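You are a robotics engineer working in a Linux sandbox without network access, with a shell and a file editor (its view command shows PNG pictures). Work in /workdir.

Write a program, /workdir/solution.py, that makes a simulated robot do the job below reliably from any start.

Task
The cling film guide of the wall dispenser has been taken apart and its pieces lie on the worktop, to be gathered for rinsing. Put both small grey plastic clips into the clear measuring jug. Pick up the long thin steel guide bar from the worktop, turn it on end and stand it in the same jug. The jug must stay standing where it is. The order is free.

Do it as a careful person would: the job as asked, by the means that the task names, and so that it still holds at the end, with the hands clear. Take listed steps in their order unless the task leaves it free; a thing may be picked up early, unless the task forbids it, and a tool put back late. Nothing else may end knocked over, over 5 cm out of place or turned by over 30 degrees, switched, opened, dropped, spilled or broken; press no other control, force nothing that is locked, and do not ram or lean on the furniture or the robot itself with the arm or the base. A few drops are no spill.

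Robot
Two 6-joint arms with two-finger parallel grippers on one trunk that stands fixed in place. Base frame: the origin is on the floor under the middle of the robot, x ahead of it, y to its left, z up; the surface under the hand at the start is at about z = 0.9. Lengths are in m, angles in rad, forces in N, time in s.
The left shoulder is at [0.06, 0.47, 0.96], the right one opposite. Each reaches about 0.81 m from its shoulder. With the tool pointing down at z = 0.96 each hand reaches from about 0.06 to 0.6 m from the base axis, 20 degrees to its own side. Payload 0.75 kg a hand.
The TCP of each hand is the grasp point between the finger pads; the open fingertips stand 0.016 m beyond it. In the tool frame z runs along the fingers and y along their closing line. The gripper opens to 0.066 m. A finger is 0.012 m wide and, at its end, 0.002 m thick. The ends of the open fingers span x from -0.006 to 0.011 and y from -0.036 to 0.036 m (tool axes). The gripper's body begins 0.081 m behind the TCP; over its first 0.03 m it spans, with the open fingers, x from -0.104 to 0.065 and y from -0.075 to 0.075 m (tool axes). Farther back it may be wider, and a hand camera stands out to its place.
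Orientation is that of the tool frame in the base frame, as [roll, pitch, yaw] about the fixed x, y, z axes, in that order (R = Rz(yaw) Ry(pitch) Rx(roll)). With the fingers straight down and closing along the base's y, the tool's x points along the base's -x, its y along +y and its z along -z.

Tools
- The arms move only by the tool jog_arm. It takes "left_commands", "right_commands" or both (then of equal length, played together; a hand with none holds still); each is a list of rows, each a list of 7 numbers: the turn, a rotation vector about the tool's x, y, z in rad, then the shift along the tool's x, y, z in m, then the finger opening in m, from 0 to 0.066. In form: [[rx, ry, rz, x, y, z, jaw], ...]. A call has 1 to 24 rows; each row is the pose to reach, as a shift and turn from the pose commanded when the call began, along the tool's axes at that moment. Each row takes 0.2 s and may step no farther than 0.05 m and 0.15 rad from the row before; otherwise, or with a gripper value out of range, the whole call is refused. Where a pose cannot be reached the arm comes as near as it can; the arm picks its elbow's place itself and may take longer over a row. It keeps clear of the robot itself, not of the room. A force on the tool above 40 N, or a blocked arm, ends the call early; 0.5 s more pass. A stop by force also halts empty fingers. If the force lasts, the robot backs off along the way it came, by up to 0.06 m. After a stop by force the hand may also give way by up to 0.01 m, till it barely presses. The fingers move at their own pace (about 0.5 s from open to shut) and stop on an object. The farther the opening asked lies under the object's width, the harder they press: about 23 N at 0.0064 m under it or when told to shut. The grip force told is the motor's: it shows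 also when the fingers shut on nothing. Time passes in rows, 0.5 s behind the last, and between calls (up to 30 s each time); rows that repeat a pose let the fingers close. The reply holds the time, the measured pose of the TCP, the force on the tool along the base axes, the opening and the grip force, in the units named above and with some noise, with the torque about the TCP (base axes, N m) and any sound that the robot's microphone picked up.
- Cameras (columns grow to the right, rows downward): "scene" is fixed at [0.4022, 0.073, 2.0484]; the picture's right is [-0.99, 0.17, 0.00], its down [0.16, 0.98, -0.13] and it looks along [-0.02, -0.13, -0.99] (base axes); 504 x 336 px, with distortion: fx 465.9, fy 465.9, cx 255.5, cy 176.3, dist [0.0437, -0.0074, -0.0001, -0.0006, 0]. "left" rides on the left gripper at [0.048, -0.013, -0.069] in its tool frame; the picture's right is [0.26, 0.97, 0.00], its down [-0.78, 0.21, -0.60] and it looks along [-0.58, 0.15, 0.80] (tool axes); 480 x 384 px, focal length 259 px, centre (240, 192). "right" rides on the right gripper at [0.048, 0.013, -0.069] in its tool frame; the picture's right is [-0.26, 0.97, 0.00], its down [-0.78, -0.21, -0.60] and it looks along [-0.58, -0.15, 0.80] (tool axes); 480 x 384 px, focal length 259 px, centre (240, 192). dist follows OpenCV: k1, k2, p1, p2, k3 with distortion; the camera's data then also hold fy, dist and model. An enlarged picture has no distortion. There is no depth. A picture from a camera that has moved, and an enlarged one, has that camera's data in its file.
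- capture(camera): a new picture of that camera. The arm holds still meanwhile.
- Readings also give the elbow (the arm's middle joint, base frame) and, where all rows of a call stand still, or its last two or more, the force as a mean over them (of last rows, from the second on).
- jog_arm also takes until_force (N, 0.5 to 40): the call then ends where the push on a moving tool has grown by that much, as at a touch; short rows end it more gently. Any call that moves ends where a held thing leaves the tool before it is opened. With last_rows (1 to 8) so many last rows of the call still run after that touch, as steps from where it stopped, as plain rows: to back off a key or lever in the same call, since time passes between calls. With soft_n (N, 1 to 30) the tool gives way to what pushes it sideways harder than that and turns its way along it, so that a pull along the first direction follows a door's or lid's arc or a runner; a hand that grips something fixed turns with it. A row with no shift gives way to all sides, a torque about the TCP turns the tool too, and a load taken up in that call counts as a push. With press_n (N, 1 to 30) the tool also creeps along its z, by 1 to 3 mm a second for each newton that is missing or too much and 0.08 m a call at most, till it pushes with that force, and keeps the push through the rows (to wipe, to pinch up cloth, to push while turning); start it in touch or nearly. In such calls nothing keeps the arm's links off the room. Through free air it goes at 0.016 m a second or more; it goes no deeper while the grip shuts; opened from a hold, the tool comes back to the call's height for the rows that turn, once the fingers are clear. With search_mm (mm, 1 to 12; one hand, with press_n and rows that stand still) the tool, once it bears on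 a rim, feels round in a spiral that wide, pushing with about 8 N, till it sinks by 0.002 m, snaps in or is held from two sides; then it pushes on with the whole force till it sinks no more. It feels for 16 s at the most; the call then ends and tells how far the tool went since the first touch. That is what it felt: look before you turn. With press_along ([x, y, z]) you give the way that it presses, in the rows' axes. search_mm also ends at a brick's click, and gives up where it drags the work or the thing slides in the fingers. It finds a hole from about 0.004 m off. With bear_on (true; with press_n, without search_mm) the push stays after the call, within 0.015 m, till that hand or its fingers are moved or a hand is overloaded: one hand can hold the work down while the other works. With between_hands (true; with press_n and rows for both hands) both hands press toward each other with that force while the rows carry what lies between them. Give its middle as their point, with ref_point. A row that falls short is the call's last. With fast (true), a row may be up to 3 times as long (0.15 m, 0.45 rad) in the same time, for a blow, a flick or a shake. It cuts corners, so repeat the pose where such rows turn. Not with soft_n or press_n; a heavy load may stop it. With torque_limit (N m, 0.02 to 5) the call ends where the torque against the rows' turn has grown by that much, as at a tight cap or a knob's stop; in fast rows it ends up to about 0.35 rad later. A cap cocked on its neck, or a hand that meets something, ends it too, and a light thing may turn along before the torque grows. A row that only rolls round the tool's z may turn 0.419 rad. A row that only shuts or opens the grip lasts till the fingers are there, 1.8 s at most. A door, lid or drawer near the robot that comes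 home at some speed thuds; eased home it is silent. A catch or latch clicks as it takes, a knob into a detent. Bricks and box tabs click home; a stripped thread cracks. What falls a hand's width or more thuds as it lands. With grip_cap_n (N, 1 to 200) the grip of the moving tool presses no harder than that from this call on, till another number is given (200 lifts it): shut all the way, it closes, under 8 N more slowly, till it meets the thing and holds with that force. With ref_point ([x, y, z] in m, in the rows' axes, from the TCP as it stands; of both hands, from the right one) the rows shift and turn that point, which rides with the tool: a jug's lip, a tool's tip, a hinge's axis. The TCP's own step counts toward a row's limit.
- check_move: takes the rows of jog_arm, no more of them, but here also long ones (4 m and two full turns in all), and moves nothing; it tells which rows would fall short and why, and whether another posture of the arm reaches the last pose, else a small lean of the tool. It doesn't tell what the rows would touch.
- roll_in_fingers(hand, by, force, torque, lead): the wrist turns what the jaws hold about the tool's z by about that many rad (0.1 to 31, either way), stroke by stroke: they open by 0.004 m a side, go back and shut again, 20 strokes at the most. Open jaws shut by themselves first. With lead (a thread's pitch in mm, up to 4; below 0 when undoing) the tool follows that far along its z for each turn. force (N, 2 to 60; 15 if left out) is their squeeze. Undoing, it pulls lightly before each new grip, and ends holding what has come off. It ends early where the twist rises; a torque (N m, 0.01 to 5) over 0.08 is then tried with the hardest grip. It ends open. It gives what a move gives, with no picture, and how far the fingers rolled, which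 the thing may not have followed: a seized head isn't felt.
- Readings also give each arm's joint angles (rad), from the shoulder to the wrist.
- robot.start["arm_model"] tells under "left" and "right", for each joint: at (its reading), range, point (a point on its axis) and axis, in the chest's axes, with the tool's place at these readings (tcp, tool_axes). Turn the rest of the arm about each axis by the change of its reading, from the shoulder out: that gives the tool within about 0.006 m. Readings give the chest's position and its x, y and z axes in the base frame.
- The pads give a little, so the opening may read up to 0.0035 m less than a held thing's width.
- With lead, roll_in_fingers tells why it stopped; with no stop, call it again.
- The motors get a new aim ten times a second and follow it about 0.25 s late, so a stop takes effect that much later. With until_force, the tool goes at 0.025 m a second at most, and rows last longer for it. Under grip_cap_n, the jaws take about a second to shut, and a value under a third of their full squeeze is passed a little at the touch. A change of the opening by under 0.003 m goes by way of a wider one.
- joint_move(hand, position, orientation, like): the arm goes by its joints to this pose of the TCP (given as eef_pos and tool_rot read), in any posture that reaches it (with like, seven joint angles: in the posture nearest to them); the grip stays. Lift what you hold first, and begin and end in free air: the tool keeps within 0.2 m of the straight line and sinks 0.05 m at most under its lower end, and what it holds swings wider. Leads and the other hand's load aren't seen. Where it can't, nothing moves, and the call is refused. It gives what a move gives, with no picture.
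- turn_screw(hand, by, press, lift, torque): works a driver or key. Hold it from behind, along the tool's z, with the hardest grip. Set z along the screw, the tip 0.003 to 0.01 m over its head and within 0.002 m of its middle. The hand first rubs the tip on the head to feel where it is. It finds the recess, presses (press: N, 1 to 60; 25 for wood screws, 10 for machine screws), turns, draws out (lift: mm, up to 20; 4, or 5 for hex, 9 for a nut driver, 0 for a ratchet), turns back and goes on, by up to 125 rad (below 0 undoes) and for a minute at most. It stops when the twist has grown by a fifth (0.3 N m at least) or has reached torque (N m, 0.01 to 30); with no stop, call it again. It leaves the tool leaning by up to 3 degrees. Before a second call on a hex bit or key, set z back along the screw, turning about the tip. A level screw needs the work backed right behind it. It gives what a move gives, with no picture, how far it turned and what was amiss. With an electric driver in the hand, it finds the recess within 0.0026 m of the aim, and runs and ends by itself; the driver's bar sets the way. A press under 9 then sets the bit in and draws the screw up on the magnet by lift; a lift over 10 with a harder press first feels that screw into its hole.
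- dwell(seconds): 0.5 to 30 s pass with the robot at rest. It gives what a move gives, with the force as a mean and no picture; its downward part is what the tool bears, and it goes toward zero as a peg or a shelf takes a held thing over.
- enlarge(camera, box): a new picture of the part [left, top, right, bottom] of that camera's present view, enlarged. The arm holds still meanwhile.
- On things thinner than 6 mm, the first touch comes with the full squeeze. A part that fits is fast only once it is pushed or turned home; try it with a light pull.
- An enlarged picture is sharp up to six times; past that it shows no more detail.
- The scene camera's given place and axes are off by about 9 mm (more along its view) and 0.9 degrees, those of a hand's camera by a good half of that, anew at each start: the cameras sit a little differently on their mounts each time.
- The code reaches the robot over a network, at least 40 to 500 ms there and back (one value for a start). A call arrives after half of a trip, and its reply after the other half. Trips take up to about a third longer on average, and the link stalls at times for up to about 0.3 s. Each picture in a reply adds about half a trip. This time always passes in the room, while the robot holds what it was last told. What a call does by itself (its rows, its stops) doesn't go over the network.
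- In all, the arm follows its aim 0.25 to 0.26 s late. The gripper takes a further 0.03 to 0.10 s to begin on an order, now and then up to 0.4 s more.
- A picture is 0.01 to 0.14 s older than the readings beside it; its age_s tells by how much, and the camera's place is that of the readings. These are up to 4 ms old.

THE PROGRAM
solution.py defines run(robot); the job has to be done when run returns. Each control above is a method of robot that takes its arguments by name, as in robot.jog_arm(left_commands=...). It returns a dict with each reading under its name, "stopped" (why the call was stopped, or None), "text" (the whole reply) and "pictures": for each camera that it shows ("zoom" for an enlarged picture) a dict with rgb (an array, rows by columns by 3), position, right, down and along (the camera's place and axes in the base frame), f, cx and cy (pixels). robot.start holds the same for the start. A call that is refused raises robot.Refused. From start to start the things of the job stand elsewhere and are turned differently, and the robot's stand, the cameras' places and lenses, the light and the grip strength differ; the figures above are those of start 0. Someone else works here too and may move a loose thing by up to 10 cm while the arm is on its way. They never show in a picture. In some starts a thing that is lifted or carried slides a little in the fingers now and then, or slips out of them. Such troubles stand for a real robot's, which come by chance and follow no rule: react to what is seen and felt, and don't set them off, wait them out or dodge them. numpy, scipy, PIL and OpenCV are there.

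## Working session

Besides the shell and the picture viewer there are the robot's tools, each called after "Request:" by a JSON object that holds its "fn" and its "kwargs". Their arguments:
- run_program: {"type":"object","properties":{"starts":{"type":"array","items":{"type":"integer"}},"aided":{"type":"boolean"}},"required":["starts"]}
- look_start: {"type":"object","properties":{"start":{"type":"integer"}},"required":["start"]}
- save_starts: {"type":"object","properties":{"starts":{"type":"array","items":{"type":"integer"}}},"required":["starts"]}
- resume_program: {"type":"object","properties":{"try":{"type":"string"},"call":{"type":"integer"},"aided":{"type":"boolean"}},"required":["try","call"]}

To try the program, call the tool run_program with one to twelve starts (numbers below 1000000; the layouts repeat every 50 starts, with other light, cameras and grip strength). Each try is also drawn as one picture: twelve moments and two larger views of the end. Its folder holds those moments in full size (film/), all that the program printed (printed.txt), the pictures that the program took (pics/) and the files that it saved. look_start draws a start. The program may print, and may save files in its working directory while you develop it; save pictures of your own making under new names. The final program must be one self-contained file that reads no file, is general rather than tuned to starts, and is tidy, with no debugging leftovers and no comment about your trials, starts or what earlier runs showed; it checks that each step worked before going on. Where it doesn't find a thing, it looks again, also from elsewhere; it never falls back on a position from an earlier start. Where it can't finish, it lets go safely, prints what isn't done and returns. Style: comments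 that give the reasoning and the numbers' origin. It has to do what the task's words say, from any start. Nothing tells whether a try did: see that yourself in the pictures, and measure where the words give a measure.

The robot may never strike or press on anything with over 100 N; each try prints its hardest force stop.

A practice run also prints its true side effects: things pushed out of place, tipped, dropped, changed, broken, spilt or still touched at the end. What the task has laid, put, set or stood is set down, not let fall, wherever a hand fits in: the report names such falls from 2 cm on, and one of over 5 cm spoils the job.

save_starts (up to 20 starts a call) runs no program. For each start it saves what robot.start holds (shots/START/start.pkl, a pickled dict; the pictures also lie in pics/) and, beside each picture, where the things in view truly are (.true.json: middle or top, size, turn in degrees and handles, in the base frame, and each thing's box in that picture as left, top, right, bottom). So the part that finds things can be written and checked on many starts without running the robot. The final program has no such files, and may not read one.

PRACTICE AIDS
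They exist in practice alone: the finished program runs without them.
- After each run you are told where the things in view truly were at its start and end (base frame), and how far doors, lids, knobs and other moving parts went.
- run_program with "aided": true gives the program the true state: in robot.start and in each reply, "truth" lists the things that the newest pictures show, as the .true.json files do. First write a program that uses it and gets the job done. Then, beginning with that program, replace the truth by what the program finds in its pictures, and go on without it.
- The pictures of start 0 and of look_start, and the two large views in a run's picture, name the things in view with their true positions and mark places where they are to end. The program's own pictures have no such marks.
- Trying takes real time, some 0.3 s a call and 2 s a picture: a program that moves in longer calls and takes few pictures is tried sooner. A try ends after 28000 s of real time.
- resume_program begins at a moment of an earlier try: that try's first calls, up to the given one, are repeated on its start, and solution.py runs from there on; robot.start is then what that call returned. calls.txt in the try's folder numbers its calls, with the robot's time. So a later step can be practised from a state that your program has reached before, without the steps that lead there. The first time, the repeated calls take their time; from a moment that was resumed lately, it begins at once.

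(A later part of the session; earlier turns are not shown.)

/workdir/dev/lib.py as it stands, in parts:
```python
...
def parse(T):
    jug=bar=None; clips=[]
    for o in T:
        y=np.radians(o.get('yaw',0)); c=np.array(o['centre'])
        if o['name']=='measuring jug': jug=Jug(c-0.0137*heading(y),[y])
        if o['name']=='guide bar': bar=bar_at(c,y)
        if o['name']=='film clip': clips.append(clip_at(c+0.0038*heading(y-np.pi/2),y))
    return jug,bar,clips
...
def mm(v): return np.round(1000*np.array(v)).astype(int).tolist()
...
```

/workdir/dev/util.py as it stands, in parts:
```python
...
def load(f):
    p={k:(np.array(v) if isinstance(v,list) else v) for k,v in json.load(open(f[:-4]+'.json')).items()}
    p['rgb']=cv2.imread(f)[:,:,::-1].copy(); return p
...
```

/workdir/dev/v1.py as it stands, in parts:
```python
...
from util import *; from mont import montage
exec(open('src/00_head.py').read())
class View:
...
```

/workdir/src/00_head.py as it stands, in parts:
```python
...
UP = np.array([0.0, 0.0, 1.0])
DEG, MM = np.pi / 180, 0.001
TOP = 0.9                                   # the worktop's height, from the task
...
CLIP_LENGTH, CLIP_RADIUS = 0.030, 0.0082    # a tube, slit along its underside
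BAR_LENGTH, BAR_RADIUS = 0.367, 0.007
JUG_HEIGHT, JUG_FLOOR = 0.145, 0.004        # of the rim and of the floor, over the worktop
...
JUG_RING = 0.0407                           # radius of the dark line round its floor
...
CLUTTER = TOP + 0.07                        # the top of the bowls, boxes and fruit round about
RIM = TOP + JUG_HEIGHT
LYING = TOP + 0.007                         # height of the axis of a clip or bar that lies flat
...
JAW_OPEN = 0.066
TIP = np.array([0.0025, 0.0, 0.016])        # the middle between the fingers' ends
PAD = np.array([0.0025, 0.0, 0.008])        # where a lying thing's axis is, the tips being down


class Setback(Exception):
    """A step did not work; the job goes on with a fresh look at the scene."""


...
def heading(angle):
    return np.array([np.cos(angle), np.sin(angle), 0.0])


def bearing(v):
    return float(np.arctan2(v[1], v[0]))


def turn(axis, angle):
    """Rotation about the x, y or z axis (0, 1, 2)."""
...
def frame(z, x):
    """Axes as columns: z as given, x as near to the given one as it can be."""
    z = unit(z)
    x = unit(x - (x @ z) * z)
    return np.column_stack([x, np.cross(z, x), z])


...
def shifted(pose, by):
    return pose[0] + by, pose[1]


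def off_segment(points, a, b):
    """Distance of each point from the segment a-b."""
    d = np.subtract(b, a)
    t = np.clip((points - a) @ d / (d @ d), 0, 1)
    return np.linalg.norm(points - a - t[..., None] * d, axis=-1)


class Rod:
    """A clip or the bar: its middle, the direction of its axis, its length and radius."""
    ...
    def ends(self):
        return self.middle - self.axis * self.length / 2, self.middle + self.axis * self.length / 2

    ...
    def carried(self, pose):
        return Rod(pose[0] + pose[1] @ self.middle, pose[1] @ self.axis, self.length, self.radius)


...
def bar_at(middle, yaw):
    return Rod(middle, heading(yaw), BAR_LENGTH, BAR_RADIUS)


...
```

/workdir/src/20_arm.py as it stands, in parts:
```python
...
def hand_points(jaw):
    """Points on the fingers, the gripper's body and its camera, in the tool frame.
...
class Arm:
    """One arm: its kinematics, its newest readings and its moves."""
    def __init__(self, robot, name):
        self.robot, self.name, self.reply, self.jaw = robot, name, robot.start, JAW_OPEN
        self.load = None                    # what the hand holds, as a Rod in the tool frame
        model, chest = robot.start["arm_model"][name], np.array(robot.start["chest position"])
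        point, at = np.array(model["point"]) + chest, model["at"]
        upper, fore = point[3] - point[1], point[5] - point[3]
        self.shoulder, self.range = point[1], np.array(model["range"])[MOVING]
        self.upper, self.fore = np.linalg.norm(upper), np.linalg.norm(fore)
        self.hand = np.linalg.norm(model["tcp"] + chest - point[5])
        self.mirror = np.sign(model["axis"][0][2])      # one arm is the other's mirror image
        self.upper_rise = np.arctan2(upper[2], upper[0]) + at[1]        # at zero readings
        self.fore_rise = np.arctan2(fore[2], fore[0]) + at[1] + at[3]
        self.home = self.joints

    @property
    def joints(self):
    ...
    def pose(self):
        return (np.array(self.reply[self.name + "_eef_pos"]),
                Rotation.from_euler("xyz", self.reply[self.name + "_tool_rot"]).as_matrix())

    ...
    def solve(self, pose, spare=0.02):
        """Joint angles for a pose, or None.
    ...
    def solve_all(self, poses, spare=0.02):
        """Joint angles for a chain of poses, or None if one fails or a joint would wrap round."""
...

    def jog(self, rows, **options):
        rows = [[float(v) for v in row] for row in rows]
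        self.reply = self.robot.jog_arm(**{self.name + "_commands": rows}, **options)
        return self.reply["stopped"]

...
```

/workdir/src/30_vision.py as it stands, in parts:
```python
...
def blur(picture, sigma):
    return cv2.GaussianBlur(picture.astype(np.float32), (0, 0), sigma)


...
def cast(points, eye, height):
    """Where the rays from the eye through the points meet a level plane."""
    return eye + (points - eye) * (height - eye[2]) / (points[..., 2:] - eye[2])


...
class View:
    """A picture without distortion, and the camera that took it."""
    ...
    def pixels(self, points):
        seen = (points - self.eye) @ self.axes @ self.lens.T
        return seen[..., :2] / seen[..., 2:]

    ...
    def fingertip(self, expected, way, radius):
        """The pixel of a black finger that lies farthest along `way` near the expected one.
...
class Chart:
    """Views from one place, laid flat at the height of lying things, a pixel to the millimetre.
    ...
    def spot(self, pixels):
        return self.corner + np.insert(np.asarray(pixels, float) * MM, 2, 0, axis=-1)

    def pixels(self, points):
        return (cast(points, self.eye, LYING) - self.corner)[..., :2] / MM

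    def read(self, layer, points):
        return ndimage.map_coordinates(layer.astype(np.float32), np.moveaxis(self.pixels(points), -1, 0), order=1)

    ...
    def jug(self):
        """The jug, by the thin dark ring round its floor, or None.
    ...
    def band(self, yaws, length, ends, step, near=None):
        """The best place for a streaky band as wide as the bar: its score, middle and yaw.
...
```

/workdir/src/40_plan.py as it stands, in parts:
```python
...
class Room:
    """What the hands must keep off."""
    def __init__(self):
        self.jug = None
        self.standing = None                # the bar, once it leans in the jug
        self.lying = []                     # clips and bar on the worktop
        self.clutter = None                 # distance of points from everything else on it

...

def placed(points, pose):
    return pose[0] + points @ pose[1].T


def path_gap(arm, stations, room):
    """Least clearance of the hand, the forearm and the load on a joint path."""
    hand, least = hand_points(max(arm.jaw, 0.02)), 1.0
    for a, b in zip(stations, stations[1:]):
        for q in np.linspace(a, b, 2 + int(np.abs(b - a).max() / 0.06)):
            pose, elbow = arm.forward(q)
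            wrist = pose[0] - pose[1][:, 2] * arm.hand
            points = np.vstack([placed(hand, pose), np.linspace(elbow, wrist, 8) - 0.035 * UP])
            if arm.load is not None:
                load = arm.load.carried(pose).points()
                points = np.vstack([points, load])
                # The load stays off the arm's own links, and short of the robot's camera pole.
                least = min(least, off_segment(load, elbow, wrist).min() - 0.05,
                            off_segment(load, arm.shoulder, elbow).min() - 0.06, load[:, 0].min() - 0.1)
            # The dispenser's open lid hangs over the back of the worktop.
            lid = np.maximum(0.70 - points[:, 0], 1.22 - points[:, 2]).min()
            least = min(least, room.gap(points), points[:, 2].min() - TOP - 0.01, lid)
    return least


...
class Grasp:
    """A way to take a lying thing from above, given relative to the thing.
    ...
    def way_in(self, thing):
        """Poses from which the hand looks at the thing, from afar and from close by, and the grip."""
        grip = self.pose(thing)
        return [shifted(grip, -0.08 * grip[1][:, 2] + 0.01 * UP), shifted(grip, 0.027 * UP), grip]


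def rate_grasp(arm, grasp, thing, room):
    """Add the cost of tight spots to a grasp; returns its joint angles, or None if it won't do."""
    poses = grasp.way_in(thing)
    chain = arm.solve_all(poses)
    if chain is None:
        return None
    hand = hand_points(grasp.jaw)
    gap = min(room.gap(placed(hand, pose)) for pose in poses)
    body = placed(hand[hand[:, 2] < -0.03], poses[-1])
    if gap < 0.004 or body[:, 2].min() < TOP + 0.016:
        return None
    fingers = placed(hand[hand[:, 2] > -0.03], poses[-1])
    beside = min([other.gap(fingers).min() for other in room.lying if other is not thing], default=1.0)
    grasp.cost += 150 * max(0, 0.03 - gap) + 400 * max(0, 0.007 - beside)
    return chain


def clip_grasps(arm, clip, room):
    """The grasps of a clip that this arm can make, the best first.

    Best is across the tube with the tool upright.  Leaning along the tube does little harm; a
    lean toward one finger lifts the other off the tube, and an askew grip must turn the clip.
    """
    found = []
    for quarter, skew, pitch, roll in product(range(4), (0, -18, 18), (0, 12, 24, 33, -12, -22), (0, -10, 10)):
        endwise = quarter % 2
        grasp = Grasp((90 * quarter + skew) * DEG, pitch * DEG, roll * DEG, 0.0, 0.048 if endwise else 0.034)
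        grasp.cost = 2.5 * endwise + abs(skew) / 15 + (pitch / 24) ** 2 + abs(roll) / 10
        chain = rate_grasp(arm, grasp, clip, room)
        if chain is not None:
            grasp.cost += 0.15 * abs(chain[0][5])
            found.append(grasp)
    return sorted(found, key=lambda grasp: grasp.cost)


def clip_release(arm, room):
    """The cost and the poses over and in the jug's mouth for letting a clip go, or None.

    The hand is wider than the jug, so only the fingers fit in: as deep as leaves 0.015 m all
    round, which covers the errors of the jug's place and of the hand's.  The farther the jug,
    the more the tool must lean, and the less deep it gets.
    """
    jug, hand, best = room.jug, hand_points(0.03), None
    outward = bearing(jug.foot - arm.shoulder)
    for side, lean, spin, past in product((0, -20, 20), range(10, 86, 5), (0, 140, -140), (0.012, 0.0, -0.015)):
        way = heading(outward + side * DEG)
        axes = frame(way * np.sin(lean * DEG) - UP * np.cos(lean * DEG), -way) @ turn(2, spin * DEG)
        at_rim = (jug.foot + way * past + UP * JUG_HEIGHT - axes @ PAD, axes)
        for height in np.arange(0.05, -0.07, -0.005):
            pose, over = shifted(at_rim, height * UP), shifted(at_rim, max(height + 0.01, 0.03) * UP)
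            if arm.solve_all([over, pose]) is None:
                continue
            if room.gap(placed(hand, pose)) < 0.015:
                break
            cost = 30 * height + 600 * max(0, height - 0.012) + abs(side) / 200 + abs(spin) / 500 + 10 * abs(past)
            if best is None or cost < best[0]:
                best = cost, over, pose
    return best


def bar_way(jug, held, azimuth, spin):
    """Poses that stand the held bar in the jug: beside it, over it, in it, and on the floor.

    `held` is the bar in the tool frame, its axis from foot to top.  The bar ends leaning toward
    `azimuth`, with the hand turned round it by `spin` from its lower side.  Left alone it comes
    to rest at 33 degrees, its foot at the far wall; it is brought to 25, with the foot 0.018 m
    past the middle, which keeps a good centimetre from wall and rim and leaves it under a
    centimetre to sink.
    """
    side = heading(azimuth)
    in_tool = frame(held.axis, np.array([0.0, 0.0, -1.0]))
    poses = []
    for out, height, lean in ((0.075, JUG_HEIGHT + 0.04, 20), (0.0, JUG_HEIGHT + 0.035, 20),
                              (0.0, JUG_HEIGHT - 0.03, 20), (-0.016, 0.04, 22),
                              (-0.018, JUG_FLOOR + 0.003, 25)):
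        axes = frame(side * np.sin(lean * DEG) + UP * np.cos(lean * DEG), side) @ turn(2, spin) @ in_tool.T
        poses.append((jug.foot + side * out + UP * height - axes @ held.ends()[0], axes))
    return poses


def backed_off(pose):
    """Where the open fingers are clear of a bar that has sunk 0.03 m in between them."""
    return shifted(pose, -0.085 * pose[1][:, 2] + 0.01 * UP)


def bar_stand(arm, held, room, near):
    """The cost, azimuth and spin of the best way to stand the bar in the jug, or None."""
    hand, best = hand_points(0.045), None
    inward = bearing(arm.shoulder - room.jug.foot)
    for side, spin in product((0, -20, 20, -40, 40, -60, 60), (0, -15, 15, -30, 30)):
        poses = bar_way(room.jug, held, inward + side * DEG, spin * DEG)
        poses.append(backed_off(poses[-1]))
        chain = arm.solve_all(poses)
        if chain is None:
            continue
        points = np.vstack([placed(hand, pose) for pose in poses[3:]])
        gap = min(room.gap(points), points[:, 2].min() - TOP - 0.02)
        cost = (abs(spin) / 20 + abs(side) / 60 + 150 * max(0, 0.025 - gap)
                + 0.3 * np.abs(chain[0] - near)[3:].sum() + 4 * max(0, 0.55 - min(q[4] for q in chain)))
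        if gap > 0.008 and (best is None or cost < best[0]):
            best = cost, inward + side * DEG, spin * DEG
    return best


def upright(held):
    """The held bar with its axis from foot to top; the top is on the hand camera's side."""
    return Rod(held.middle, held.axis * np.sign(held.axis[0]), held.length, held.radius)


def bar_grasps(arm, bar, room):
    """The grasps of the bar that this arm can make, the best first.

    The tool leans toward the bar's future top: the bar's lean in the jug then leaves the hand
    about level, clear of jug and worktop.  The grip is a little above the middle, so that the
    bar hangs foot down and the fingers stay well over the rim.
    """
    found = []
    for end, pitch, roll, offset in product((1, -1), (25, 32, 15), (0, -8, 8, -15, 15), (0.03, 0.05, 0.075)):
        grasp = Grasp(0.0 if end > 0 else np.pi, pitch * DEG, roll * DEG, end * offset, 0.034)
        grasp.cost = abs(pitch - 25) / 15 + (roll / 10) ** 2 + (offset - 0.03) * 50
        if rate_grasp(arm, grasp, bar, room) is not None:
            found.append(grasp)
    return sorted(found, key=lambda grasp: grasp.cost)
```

```bash
cd /workdir && git init -q 2>/dev/null; mv src/30_vision.py src/10_vision.py && python - <<'EOF'
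s=open('src/00_head.py').read()
s=s.replace('TIP = np.array([0.0025, 0.0, 0.016]) ','TIP = np.array([0.001, 0.0, 0.016])  ').replace('PAD = np.array([0.0025, 0.0, 0.008]) ','PAD = np.array([0.001, 0.0, 0.008])  ')
s=s.replace('''

class Setback''','''
AREA = (0.14, -0.56), (0.90, 0.56)          # corners of what the arms can reach, and a little more


class Setback''')
s=s.replace('''def off_segment(''','''def placed(points, pose):
    return pose[0] + points @ pose[1].T


def off_segment(''')
open('src/00_head.py','w').write(s)

s=open('src/10_vision.py').read()
s+='''
    def bar_near(self, bar, point):
        """The bar as a hand sees it: a stretch near `point` tells its side and yaw, or None."""
        x, y = np.ogrid[:self.seen.shape[0], :self.seen.shape[1]]
        row, column = self.pixels(point)
        yaws = bearing(bar.axis) + np.arange(-18, 19) * DEG
        score, middle, yaw = self.band(yaws, 0.14, 0.0, 1, np.hypot(x - row, y - column) < 55)
        if score < 0.25:
            return None
        axis = heading(yaw)
        return bar_at(middle + axis * ((point - middle) @ axis + (bar.middle - point) @ bar.axis), yaw)

    def changed(self, *earlier):
        """How surely (0 to 1) each pixel shows a thing that is in none of the earlier charts.

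        Upright, the bar mirrors the worktop and hardly stands out.  But the worktop's speckles
        cancel between two pictures, to under 0.01, except where it hides them; the median takes
        out the arm's soft shadow.
        """
        least = np.ones(self.seen.shape, np.float32)
        for chart in earlier:
            both = self.open & chart.open
            step = np.clip((self.shade - chart.shade) * both * 400 + 128, 0, 255).astype(np.uint8)
            fine = blur(cv2.absdiff(step, cv2.medianBlur(step, 61)) / 400, 1.5)
            least = np.minimum(least, np.where(both, (fine - 0.008) / 0.014, 1))
        return np.maximum(least, 0)

    def held_foot(self, bar, *earlier):
        """Where the foot of the held bar is, taking its height as expected; None if unseen.

        It is sought as the round end of a band of changed pixels that comes from the hand.
        """
        foot = bar.ends()[0]
        at = self.pixels(foot)
        radius = BAR_RADIUS / MM * (self.eye[2] - LYING) / (self.eye[2] - foot[2])
        toward = self.pixels(bar.middle) - at
        vote = (2 * self.changed(*earlier) - 1) * self.open
        grid = np.moveaxis(np.mgrid[-50:51, -50:51], 0, -1).astype(float)
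        x, y = np.ogrid[:vote.shape[0], :vote.shape[1]]
        off = np.hypot(x - at[0], y - at[1])
        best = 0.0, None
        for angle in bearing(toward) + np.arange(-60, 61, 10) * DEG:
            way = heading(angle)[:2]
            out = off_segment(grid, np.zeros(2), 35 * way) - radius
            inside, around = out < 0, (out > 3) & (out < 12) & (grid @ way < 20)
            score = cv2.filter2D(vote.astype(np.float32), -1, inside / inside.sum() - around / around.sum())
            score = (score / 2 - 0.1 * (off / 70) ** 2) * (off < 80)
            if score.max() > best[0]:
                best = score.max(), np.unravel_index(score.argmax(), score.shape)
        return cast(self.spot(best[1]), self.eye, foot[2]) if best[0] > 0.55 else None

    def leaning_bar(self, jug, earlier):
        """The bar if it stands in the jug, its foot at one wall and its side on the rim opposite."""
        changed, best = blur(self.changed(earlier), 2), (0.0, None)
        for azimuth, lean, aside in product(np.arange(0, 360, 3) * DEG, (27, 32, 37), (-0.012, 0, 0.012)):
            side = heading(azimuth)
            axis = side * np.sin(lean * DEG) + UP * np.cos(lean * DEG)
            foot = jug.foot + JUG_FLOOR * UP + (BAR_RADIUS - JUG_RING) * side + aside * np.cross(UP, side)
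            bar = Rod(foot + axis * BAR_LENGTH / 2, axis, BAR_LENGTH, BAR_RADIUS)
            points = bar.points()[4:]       # the foot is dimmed by the jug
            shown = self.read(self.open, points)
            score = (self.read(changed, points) * shown).sum() / max(shown.sum(), 10)
            if score > best[0]:
                best = score, bar
        return best[1] if best[0] > 0.75 else None

    # ---- everything else

    def clutter(self):
        """A function for the distance of points from the crockery and food, which are coloured."""
        parts, _ = ndimage.label(self.open & (np.hypot(self.blue, self.green) > 0.25))
        away = ndimage.distance_transform_edt((np.bincount(parts.ravel())[parts] < 200) | (parts == 0)) * MM

        def gap(points):
            at = self.pixels(points * [1, 1, 0] + (CLUTTER - 0.02) * UP).astype(int)
            rows, columns = np.clip(at, 0, np.array(away.shape) - 1).T
            return np.hypot(away[rows, columns], np.maximum(0, points[:, 2] - CLUTTER))
        return gap


class Overhead:
    """The scene camera.  Enlarged three times, it has about a pixel to the millimetre."""

    def __init__(self, robot):
        self.robot = robot
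        self.size = np.array(robot.start["pictures"]["scene"]["rgb"].shape[1::-1])

    def view(self, low, high):
        box = [int(round(v)) for v in (*low, *high)]
        return View(self.robot.enlarge(camera="scene", box=box)["pictures"]["zoom"])

    def chart(self, points=None):
        """The worktop: the whole picture, and those ninths of it enlarged that hold the points."""
        if points is None:
            points = np.array(list(product(*(np.linspace(a, b, 12)[1:-1] for a, b in zip(*AREA)), [TOP])))
        views = [self.view((0, 0), self.size)]
        at = np.clip(views[0].pixels(points), 0, self.size)
        for corner in product((0.0, 0.32, 0.64), repeat=2):
            low, high = self.size * corner, self.size * np.add(corner, 0.36)
            if np.all((at >= low) & (at <= high), axis=1).any():
                views.append(self.view(low, high))
        return Chart(views, *AREA)
'''
s=s.replace('''        return ndimage.map_coordinates(layer.astype(np.float32), np.moveaxis(self.pixels(points), -1, 0), order=1)''','''        return ndimage.map_coordinates(layer, np.moveaxis(self.pixels(points), -1, 0), float, order=0)''')
open('src/10_vision.py','w').write(s)

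s=open('src/20_arm.py').read()
s=s.replace('''        self.load = None                    # what the hand holds, as a Rod in the tool frame
''','''        self.load = None                    # what the hand holds, as a Rod in the tool frame
        self.grasp = None                   # and how it was taken
        self.mounts = []                    # measurements of how far its camera sits off its place
''')
s=s.replace('''        self.home = self.joints
''','''        self.home = self.joints
        self.measure_mount(View(robot.start["pictures"][name]))
''')
s=s.replace('''    def jog(self, rows''','''    def measure_mount(self, view):
        """Note the shift of the camera that puts the fingers' near corners where they show.

        The camera sits some millimetres off its given place, too much for so small a clip.
        """
        corners = np.array([[0.007, side * (self.width / 2 + 0.001), TIP[2]] for side in (-1, 1)])
        pointing = corners + [[0.0016, 0.0011, 0], [0.0016, -0.0011, 0]]    # halving each corner
        expected = view.pixels(placed(corners, self.pose))
        tips = [view.fingertip(pixel, ahead - pixel, 55)
                for pixel, ahead in zip(expected, view.pixels(placed(pointing, self.pose)))]
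        if all(tip is not None for tip in tips):
            fit = least_squares(lambda shift: (view.pixels(placed(corners - shift, self.pose)) - tips).ravel(),
                                np.zeros(3))
            if np.linalg.norm(fit.fun) < 1.8 and np.linalg.norm(fit.x) < 0.025:
                self.mounts.append(fit.x)

    def chart(self, low, high):
        """What the hand's camera sees of the worktop between two corners."""
        view = View(self.robot.capture(camera=self.name)["pictures"][self.name])
        if self.load is None and self.pose[0][2] > CLUTTER:     # lower down, shadows blunt the tips
            self.measure_mount(view)
        if self.mounts:
            view.eye += self.pose[1] @ np.median(self.mounts, axis=0)
        return Chart([view], low, high)

    def jog(self, rows''')
open('src/20_arm.py','w').write(s)

s=open('src/40_plan.py').read()
s=s.replace('''def placed(points, pose):
    return pose[0] + points @ pose[1].T


''','')
s=s.replace("points[:, 2].min() - TOP - 0.01, lid)","points[:, 2].min() - CLUTTER + 0.01, lid)")
s=s.replace("+ 0.01 * UP), shifted(grip, 0.027 * UP), grip]","+ 0.02 * UP), shifted(grip, 0.03 * UP), grip]")
s=s.replace('''    for quarter, skew, pitch, roll in product(range(4), (0, -18, 18), (0, 12, 24, 33, -12, -22), (0, -10, 10)):
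        endwise = quarter % 2
        grasp = Grasp((90 * quarter + skew) * DEG, pitch * DEG, roll * DEG, 0.0, 0.048 if endwise else 0.034)
        grasp.cost = 2.5 * endwise + abs(skew) / 15 + (pitch / 24) ** 2 + abs(roll) / 10
''','''    for quarter, skew, pitch, roll, play in product(range(4), (0, -18, 18), (0, 12, 24, 33, -12, -22),
                                                    (0, -10, 10), (0.022, 0.013)):
        endwise = quarter % 2
        grasp = Grasp((90 * quarter + skew) * DEG, pitch * DEG, roll * DEG, 0.0,
                      play + (CLIP_LENGTH if endwise else 2 * CLIP_RADIUS))
        grasp.cost = 2.5 * endwise + abs(skew) / 15 + (pitch / 24) ** 2 + abs(roll) / 10 + 0.02 / play - 0.9
''')
s=s.replace('''as deep as leaves 0.015 m all
    round, which covers the errors of the jug's place and of the hand's.  The farther the jug,''','''as deep as leaves 0.02 m all
    round, which covers the errors of the jug's place and of the hand's.  The farther the jug,''')
s=s.replace("if room.gap(placed(hand, pose)) < 0.015:","if room.gap(placed(hand, pose)) < 0.02:")
s=s.replace("max(height + 0.01, 0.03) * UP)","max(height + 0.015, 0.04) * UP)")
s=s.replace("(0, 140, -140), (0.012, 0.0, -0.015))","(0, 140, -140), (0.008, -0.004, -0.014))")
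a=s.index("def bar_way("); b=s.index("def backed_off(")
s=s[:a]+'''def bar_way(jug, held, azimuth, spin, past=0.016):
    """Poses that stand the held bar in the jug: beside it, over it, in it, and on the floor.

    `held` is the bar in the tool frame, its axis from foot to top.  The bar ends leaning toward
    `azimuth`, with the hand turned round it by `spin` from its lower side.  Left alone it comes
    to rest at 32 degrees, its foot at the far wall.  It is brought to 22, with the foot `past`
    the middle, which keeps 0.018 m from the wall and 0.01 m from the rim.
    """
    side = heading(azimuth)
    in_tool = frame(held.axis, np.array([0.0, 0.0, -1.0]))
    poses = []
    for out, height, lean in ((0.075, JUG_HEIGHT + 0.045, 20), (0.0, JUG_HEIGHT + 0.04, 20),
                              (0.0, JUG_HEIGHT - 0.03, 20), (-past, 0.045, 20),
                              (-past, JUG_FLOOR + 0.003, 22)):
        axes = frame(side * np.sin(lean * DEG) + UP * np.cos(lean * DEG), side) @ turn(2, spin) @ in_tool.T
        poses.append((jug.foot + side * out + UP * height - axes @ held.ends()[0], axes))
    return poses


'''+s[b:]
s=s.replace('''        cost = (abs(spin) / 20 + abs(side) / 60 + 150 * max(0, 0.025 - gap)
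''','''        # The scene camera is to see the foot over the jug's mouth, clear of the hand.
        foot = held.carried(poses[1]).ends()[0]
        seen = np.linalg.norm(cast(placed(hand, poses[1]), room.eye, foot[2]) - foot, axis=1).min()
        cost = (abs(spin) / 20 + abs(side) / 60 + 150 * max(0, 0.025 - gap) + 40 * max(0, 0.06 - seen)
''')
s=s.replace('''        self.clutter = None ''','''        self.eye = None                     # the scene camera's place
        self.clutter = None ''')
s=s.replace("end * offset, 0.034)","end * offset, 0.038)")
s+='''

def resting_place(arm, grasp, thing, room, takers=()):
    """Where this grasp can lay a thing down on free worktop, as a Rod; None if nowhere.

    Places in reach of both arms come first; each of `takers` must have a good grasp there.
    """
    others = [other for other in room.lying if other is not thing]
    places = sorted(product(np.arange(0.3, 0.6, 0.03), np.arange(-0.3, 0.31, 0.03)),
                    key=lambda place: place[0] + 1.5 * abs(place[1]))
    for place, yaw in product(places, np.arange(0, 360, 22.5) * DEG):
        laid = Rod([*place, LYING], heading(yaw), thing.length, thing.radius)
        points = laid.points()
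        # Its own width from the edge, and room for the fingers of the next grasp.
        if (points[:, 0].min() < room.front + 0.05 or room.gap(points) < 0.05
                or any(other.gap(points).min() < 0.04 for other in others)):
            continue
        if tight_spots(arm, grasp, laid, room, others) < 1 and all(
                any(g.cost < 2.5 for g in clip_grasps(taker, laid, room)) for taker in takers):
            return laid
    return None
'''
a=s.index("def rate_grasp("); b=s.index("def clip_grasps(")
s=s[:a]+'''def tight_spots(arm, grasp, thing, room, others):
    """What the tight spots of a grasp cost; infinite if it is out of reach or strikes something."""
    poses = grasp.way_in(thing)
    chain = arm.solve_all(poses)
    if chain is None:
        return np.inf
    hand = hand_points(grasp.jaw)
    gap = min(room.gap(placed(hand, pose)) for pose in poses)
    body = placed(hand[hand[:, 2] < -0.03], poses[-1])
    if gap < 0.004 or body[:, 2].min() < TOP + 0.016:
        return np.inf
    fingers = placed(hand[hand[:, 2] > -0.03], poses[-1])
    beside = min([other.gap(fingers).min() for other in others], default=1.0)
    return 150 * max(0, 0.03 - gap) + 400 * max(0, 0.007 - beside) + 0.1 * abs(chain[0][5])


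def ranked(arm, grasps, thing, room):
    """Those of the grasps that the arm can make, the best first."""
    others = [other for other in room.lying if other is not thing]
    for grasp in grasps:
        grasp.cost += tight_spots(arm, grasp, thing, room, others)
    return sorted((grasp for grasp in grasps if grasp.cost < np.inf), key=lambda grasp: grasp.cost)


'''+s[b:]
s=s.replace('''        chain = rate_grasp(arm, grasp, clip, room)
        if chain is not None:
            grasp.cost += 0.15 * abs(chain[0][5])
            found.append(grasp)
    return sorted(found, key=lambda grasp: grasp.cost)
''','''        found.append(grasp)
    return ranked(arm, found, clip, room)
''')
s=s.replace('''        if rate_grasp(arm, grasp, bar, room) is not None:
            found.append(grasp)
    return sorted(found, key=lambda grasp: grasp.cost)
''','''        found.append(grasp)
    return ranked(arm, found, bar, room)
''')
s=s.replace('''        self.eye = None  ''','''        self.front = np.inf                 # the least x at which the worktop is known to be
        self.eye = None  ''')
open('src/40_plan.py','w').write(s)
EOF
rm -rf .git
cat > dev/p2.py <<'EOF'
exec(open('dev/lib.py').read())
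class R: pass
for s in range(40):
    r=R(); r.start=pickle.load(open('shots/%d/start.pkl'%s,'rb')); T=json.load(open(f'shots/{s}/pics/000_scene.true.json')); T=T if isinstance(T,list) else T['things']
    arms=[Arm(r,n) for n in('left','right')]; room=Room(); room.jug,bar,clips=parse(T); room.lying=clips+[bar]; room.eye=r.start['pictures']['scene']['position']
    room.front=min(p[0] for t in room.lying for p in t.points()); t0=time.time()
    rel=[clip_release(a,room) for a in arms]; t1=time.time()
    out='%2d rel %s'%(s,[None if x is None else mm((x[2][0]+x[2][1]@PAD)[2]-RIM) for x in rel])
    for c in clips:
        G=[clip_grasps(a,c,room) for a in arms]; out+=' clip %s'%[round(float(g[0].cost),1) if g else None for g in G]
    t2=time.time(); o=[]
    for a in arms:
        best=None
        for g in bar_grasps(a,bar,room)[:8]:
            st=bar_stand(a,upright(bar.in_tool(g.pose(bar))),room,a.solve(g.pose(bar)))
            if st and(best is None or g.cost+st[0]<sum(best)): best=round(float(g.cost),1),round(float(st[0]),1)
        o.append(best)
    print(out,'bar',o,'t %.1f %.1f %.1f'%(t1-t0,t2-t1,time.time()-t2) if s<3 else '')
EOF
python dev/p2.py
```

```text
 0 rel [35, 15] clip [1.0, None] clip [3.0, 0.1] bar [None, (0.1, 1.6)] t 0.5 0.9 0.5
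 1 rel [35, -15] clip [0.2, 0.3] clip [None, 0.1] bar [None, (0.1, 1.5)] t 1.3 1.2 0.6
 2 rel [15, 25] clip [0.1, None] clip [3.6, 4.7] bar [(0.1, 1.5), (0.8, 1.7)] t 0.5 0.7 0.4
 3 rel [-5, 35] clip [0.4, 0.1] bar [(4.2, 1.1), (0.7, 2.5)] 
 4 rel [5, 20] clip [0.1, 0.3] clip [0.0, 0.3] bar [(0.7, 1.2), (0.1, 1.2)] 
 5 rel [None, -15] clip [3.2, 0.1] clip [None, 0.1] bar [None, (0.1, 1.1)] 
 6 rel [20, 15] clip [0.3, 0.1] clip [3.1, 0.1] bar [None, (0.2, 1.2)] 
 7 rel [30, 0] clip [0.1, None] bar [(0.4, 3.5), (5.2, 1.5)] 
 8 rel [None, -5] clip [4.4, 0.0] clip [None, 0.1] bar [None, (0.1, 1.1)] 
 9 rel [20, 0] clip [0.1, 4.5] clip [1.4, 0.1] bar [(0.1, 2.3), (0.1, 1.3)] 
10 rel [None, 5] clip [0.1, 4.9] clip [None, 2.0] bar [None, (0.1, 1.1)] 
11 rel [15, 5] clip [0.2, 0.4] clip [0.3, 0.1] bar [(0.7, 1.2), (0.1, 1.5)] 
12 rel [5, 15] clip [0.1, 4.4] clip [None, 0.4] bar [(3.0, 1.2), (0.7, 1.1)] 
13 rel [10, 20] clip [1.1, 0.1] bar [(3.2, 1.2), (0.1, 1.1)] 
14 rel [25, 10] clip [1.0, 0.1] clip [None, 0.1] bar [(0.1, 1.3), (0.1, 1.1)] 
15 rel [30, 0] clip [1.1, 0.1] clip [0.3, 0.1] bar [(0.7, 1.3), (1.7, 1.1)] 
16 rel [25, 5] clip [None, 1.9] bar [(0.1, 1.3), (0.1, 1.1)] 
17 rel [-5, None] clip [0.1, None] clip [1.1, 0.0] bar [(0.1, 1.0), None] 
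18 rel [15, 10] clip [1.2, 0.1] clip [0.1, 0.3] bar [(0.7, 2.4), (0.1, 1.4)] 
19 rel [15, 20] clip [0.0, None] clip [0.3, 0.0] bar [(0.7, 1.2), (0.1, 1.1)] 
20 rel [5, 15] clip [0.4, 0.0] clip [0.8, 0.6] bar [(4.4, 1.2), (2.2, 1.1)] 
21 rel [20, 20] clip [0.3, 0.1] clip [None, 0.0] bar [(0.1, 1.3), (2.9, 1.1)] 
22 rel [10, 40] clip [0.2, 2.0] clip [None, 0.1] bar [(2.3, 1.1), (0.8, 2.8)] 
23 rel [-10, 30] clip [0.1, None] clip [0.3, 0.1] bar [(4.1, 1.6), (1.3, 2.5)] 
24 rel [25, 0] clip [0.0, 1.1] clip [None, 0.0] bar [(0.1, 1.6), (0.6, 1.4)] 
25 rel [15, 20] clip [0.0, 1.1] clip [0.3, 0.2] bar [(2.2, 1.5), (3.5, 1.5)] 
26 rel [25, 15] clip [0.2, 0.3] clip [None, 0.1] bar [(2.4, 2.4), (0.1, 1.9)] 
27 rel [30, -5] clip [1.1, 0.2] clip [0.3, 0.1] bar [None, (0.1, 1.5)] 
28 rel [15, 15] clip [0.2, 4.1] clip [2.6, 0.1] bar [(0.1, 1.2), (0.1, 2.6)] 
29 rel [10, 5] clip [0.3, 3.4] clip [None, 0.7] bar [(4.9, 1.5), (1.1, 1.5)] 
30 rel [15, 25] clip [0.1, 0.3] clip [1.2, 0.1] bar [(0.1, 1.6), (0.7, 2.2)] 
31 rel [15, 25] clip [0.1, 0.3] clip [0.3, 0.1] bar [(0.1, 1.2), (0.7, 1.3)] 
32 rel [-10, 25] clip [0.1, 1.0] clip [None, 0.0] bar [(2.1, 1.2), (0.1, 1.2)] 
33 rel [5, 20] clip [0.0, 0.3] clip [1.9, 0.1] bar [(2.8, 1.1), (0.1, 1.1)] 
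34 rel [20, 10] clip [1.1, 0.1] clip [1.1, 0.0] bar [(0.1, 1.2), (0.1, 1.2)] 
35 rel [15, -10] clip [3.2, None] clip [1.1, 0.1] bar [(0.7, 2.0), (6.1, 1.1)] 
36 rel [None, 0] clip [0.1, 3.5] clip [2.9, 0.1] bar [None, (0.1, 1.1)] 
37 rel [20, -15] clip [1.4, 0.9] clip [3.5, 0.1] bar [(2.9, 1.5), (8.6, 1.7)] 
38 rel [40, -5] clip [1.1, 1.0] clip [None, 0.1] bar [(1.4, 2.5), (0.1, 1.1)] 
39 rel [None, 20] clip [None, 1.1] bar [None, (0.1, 1.1)] 
```

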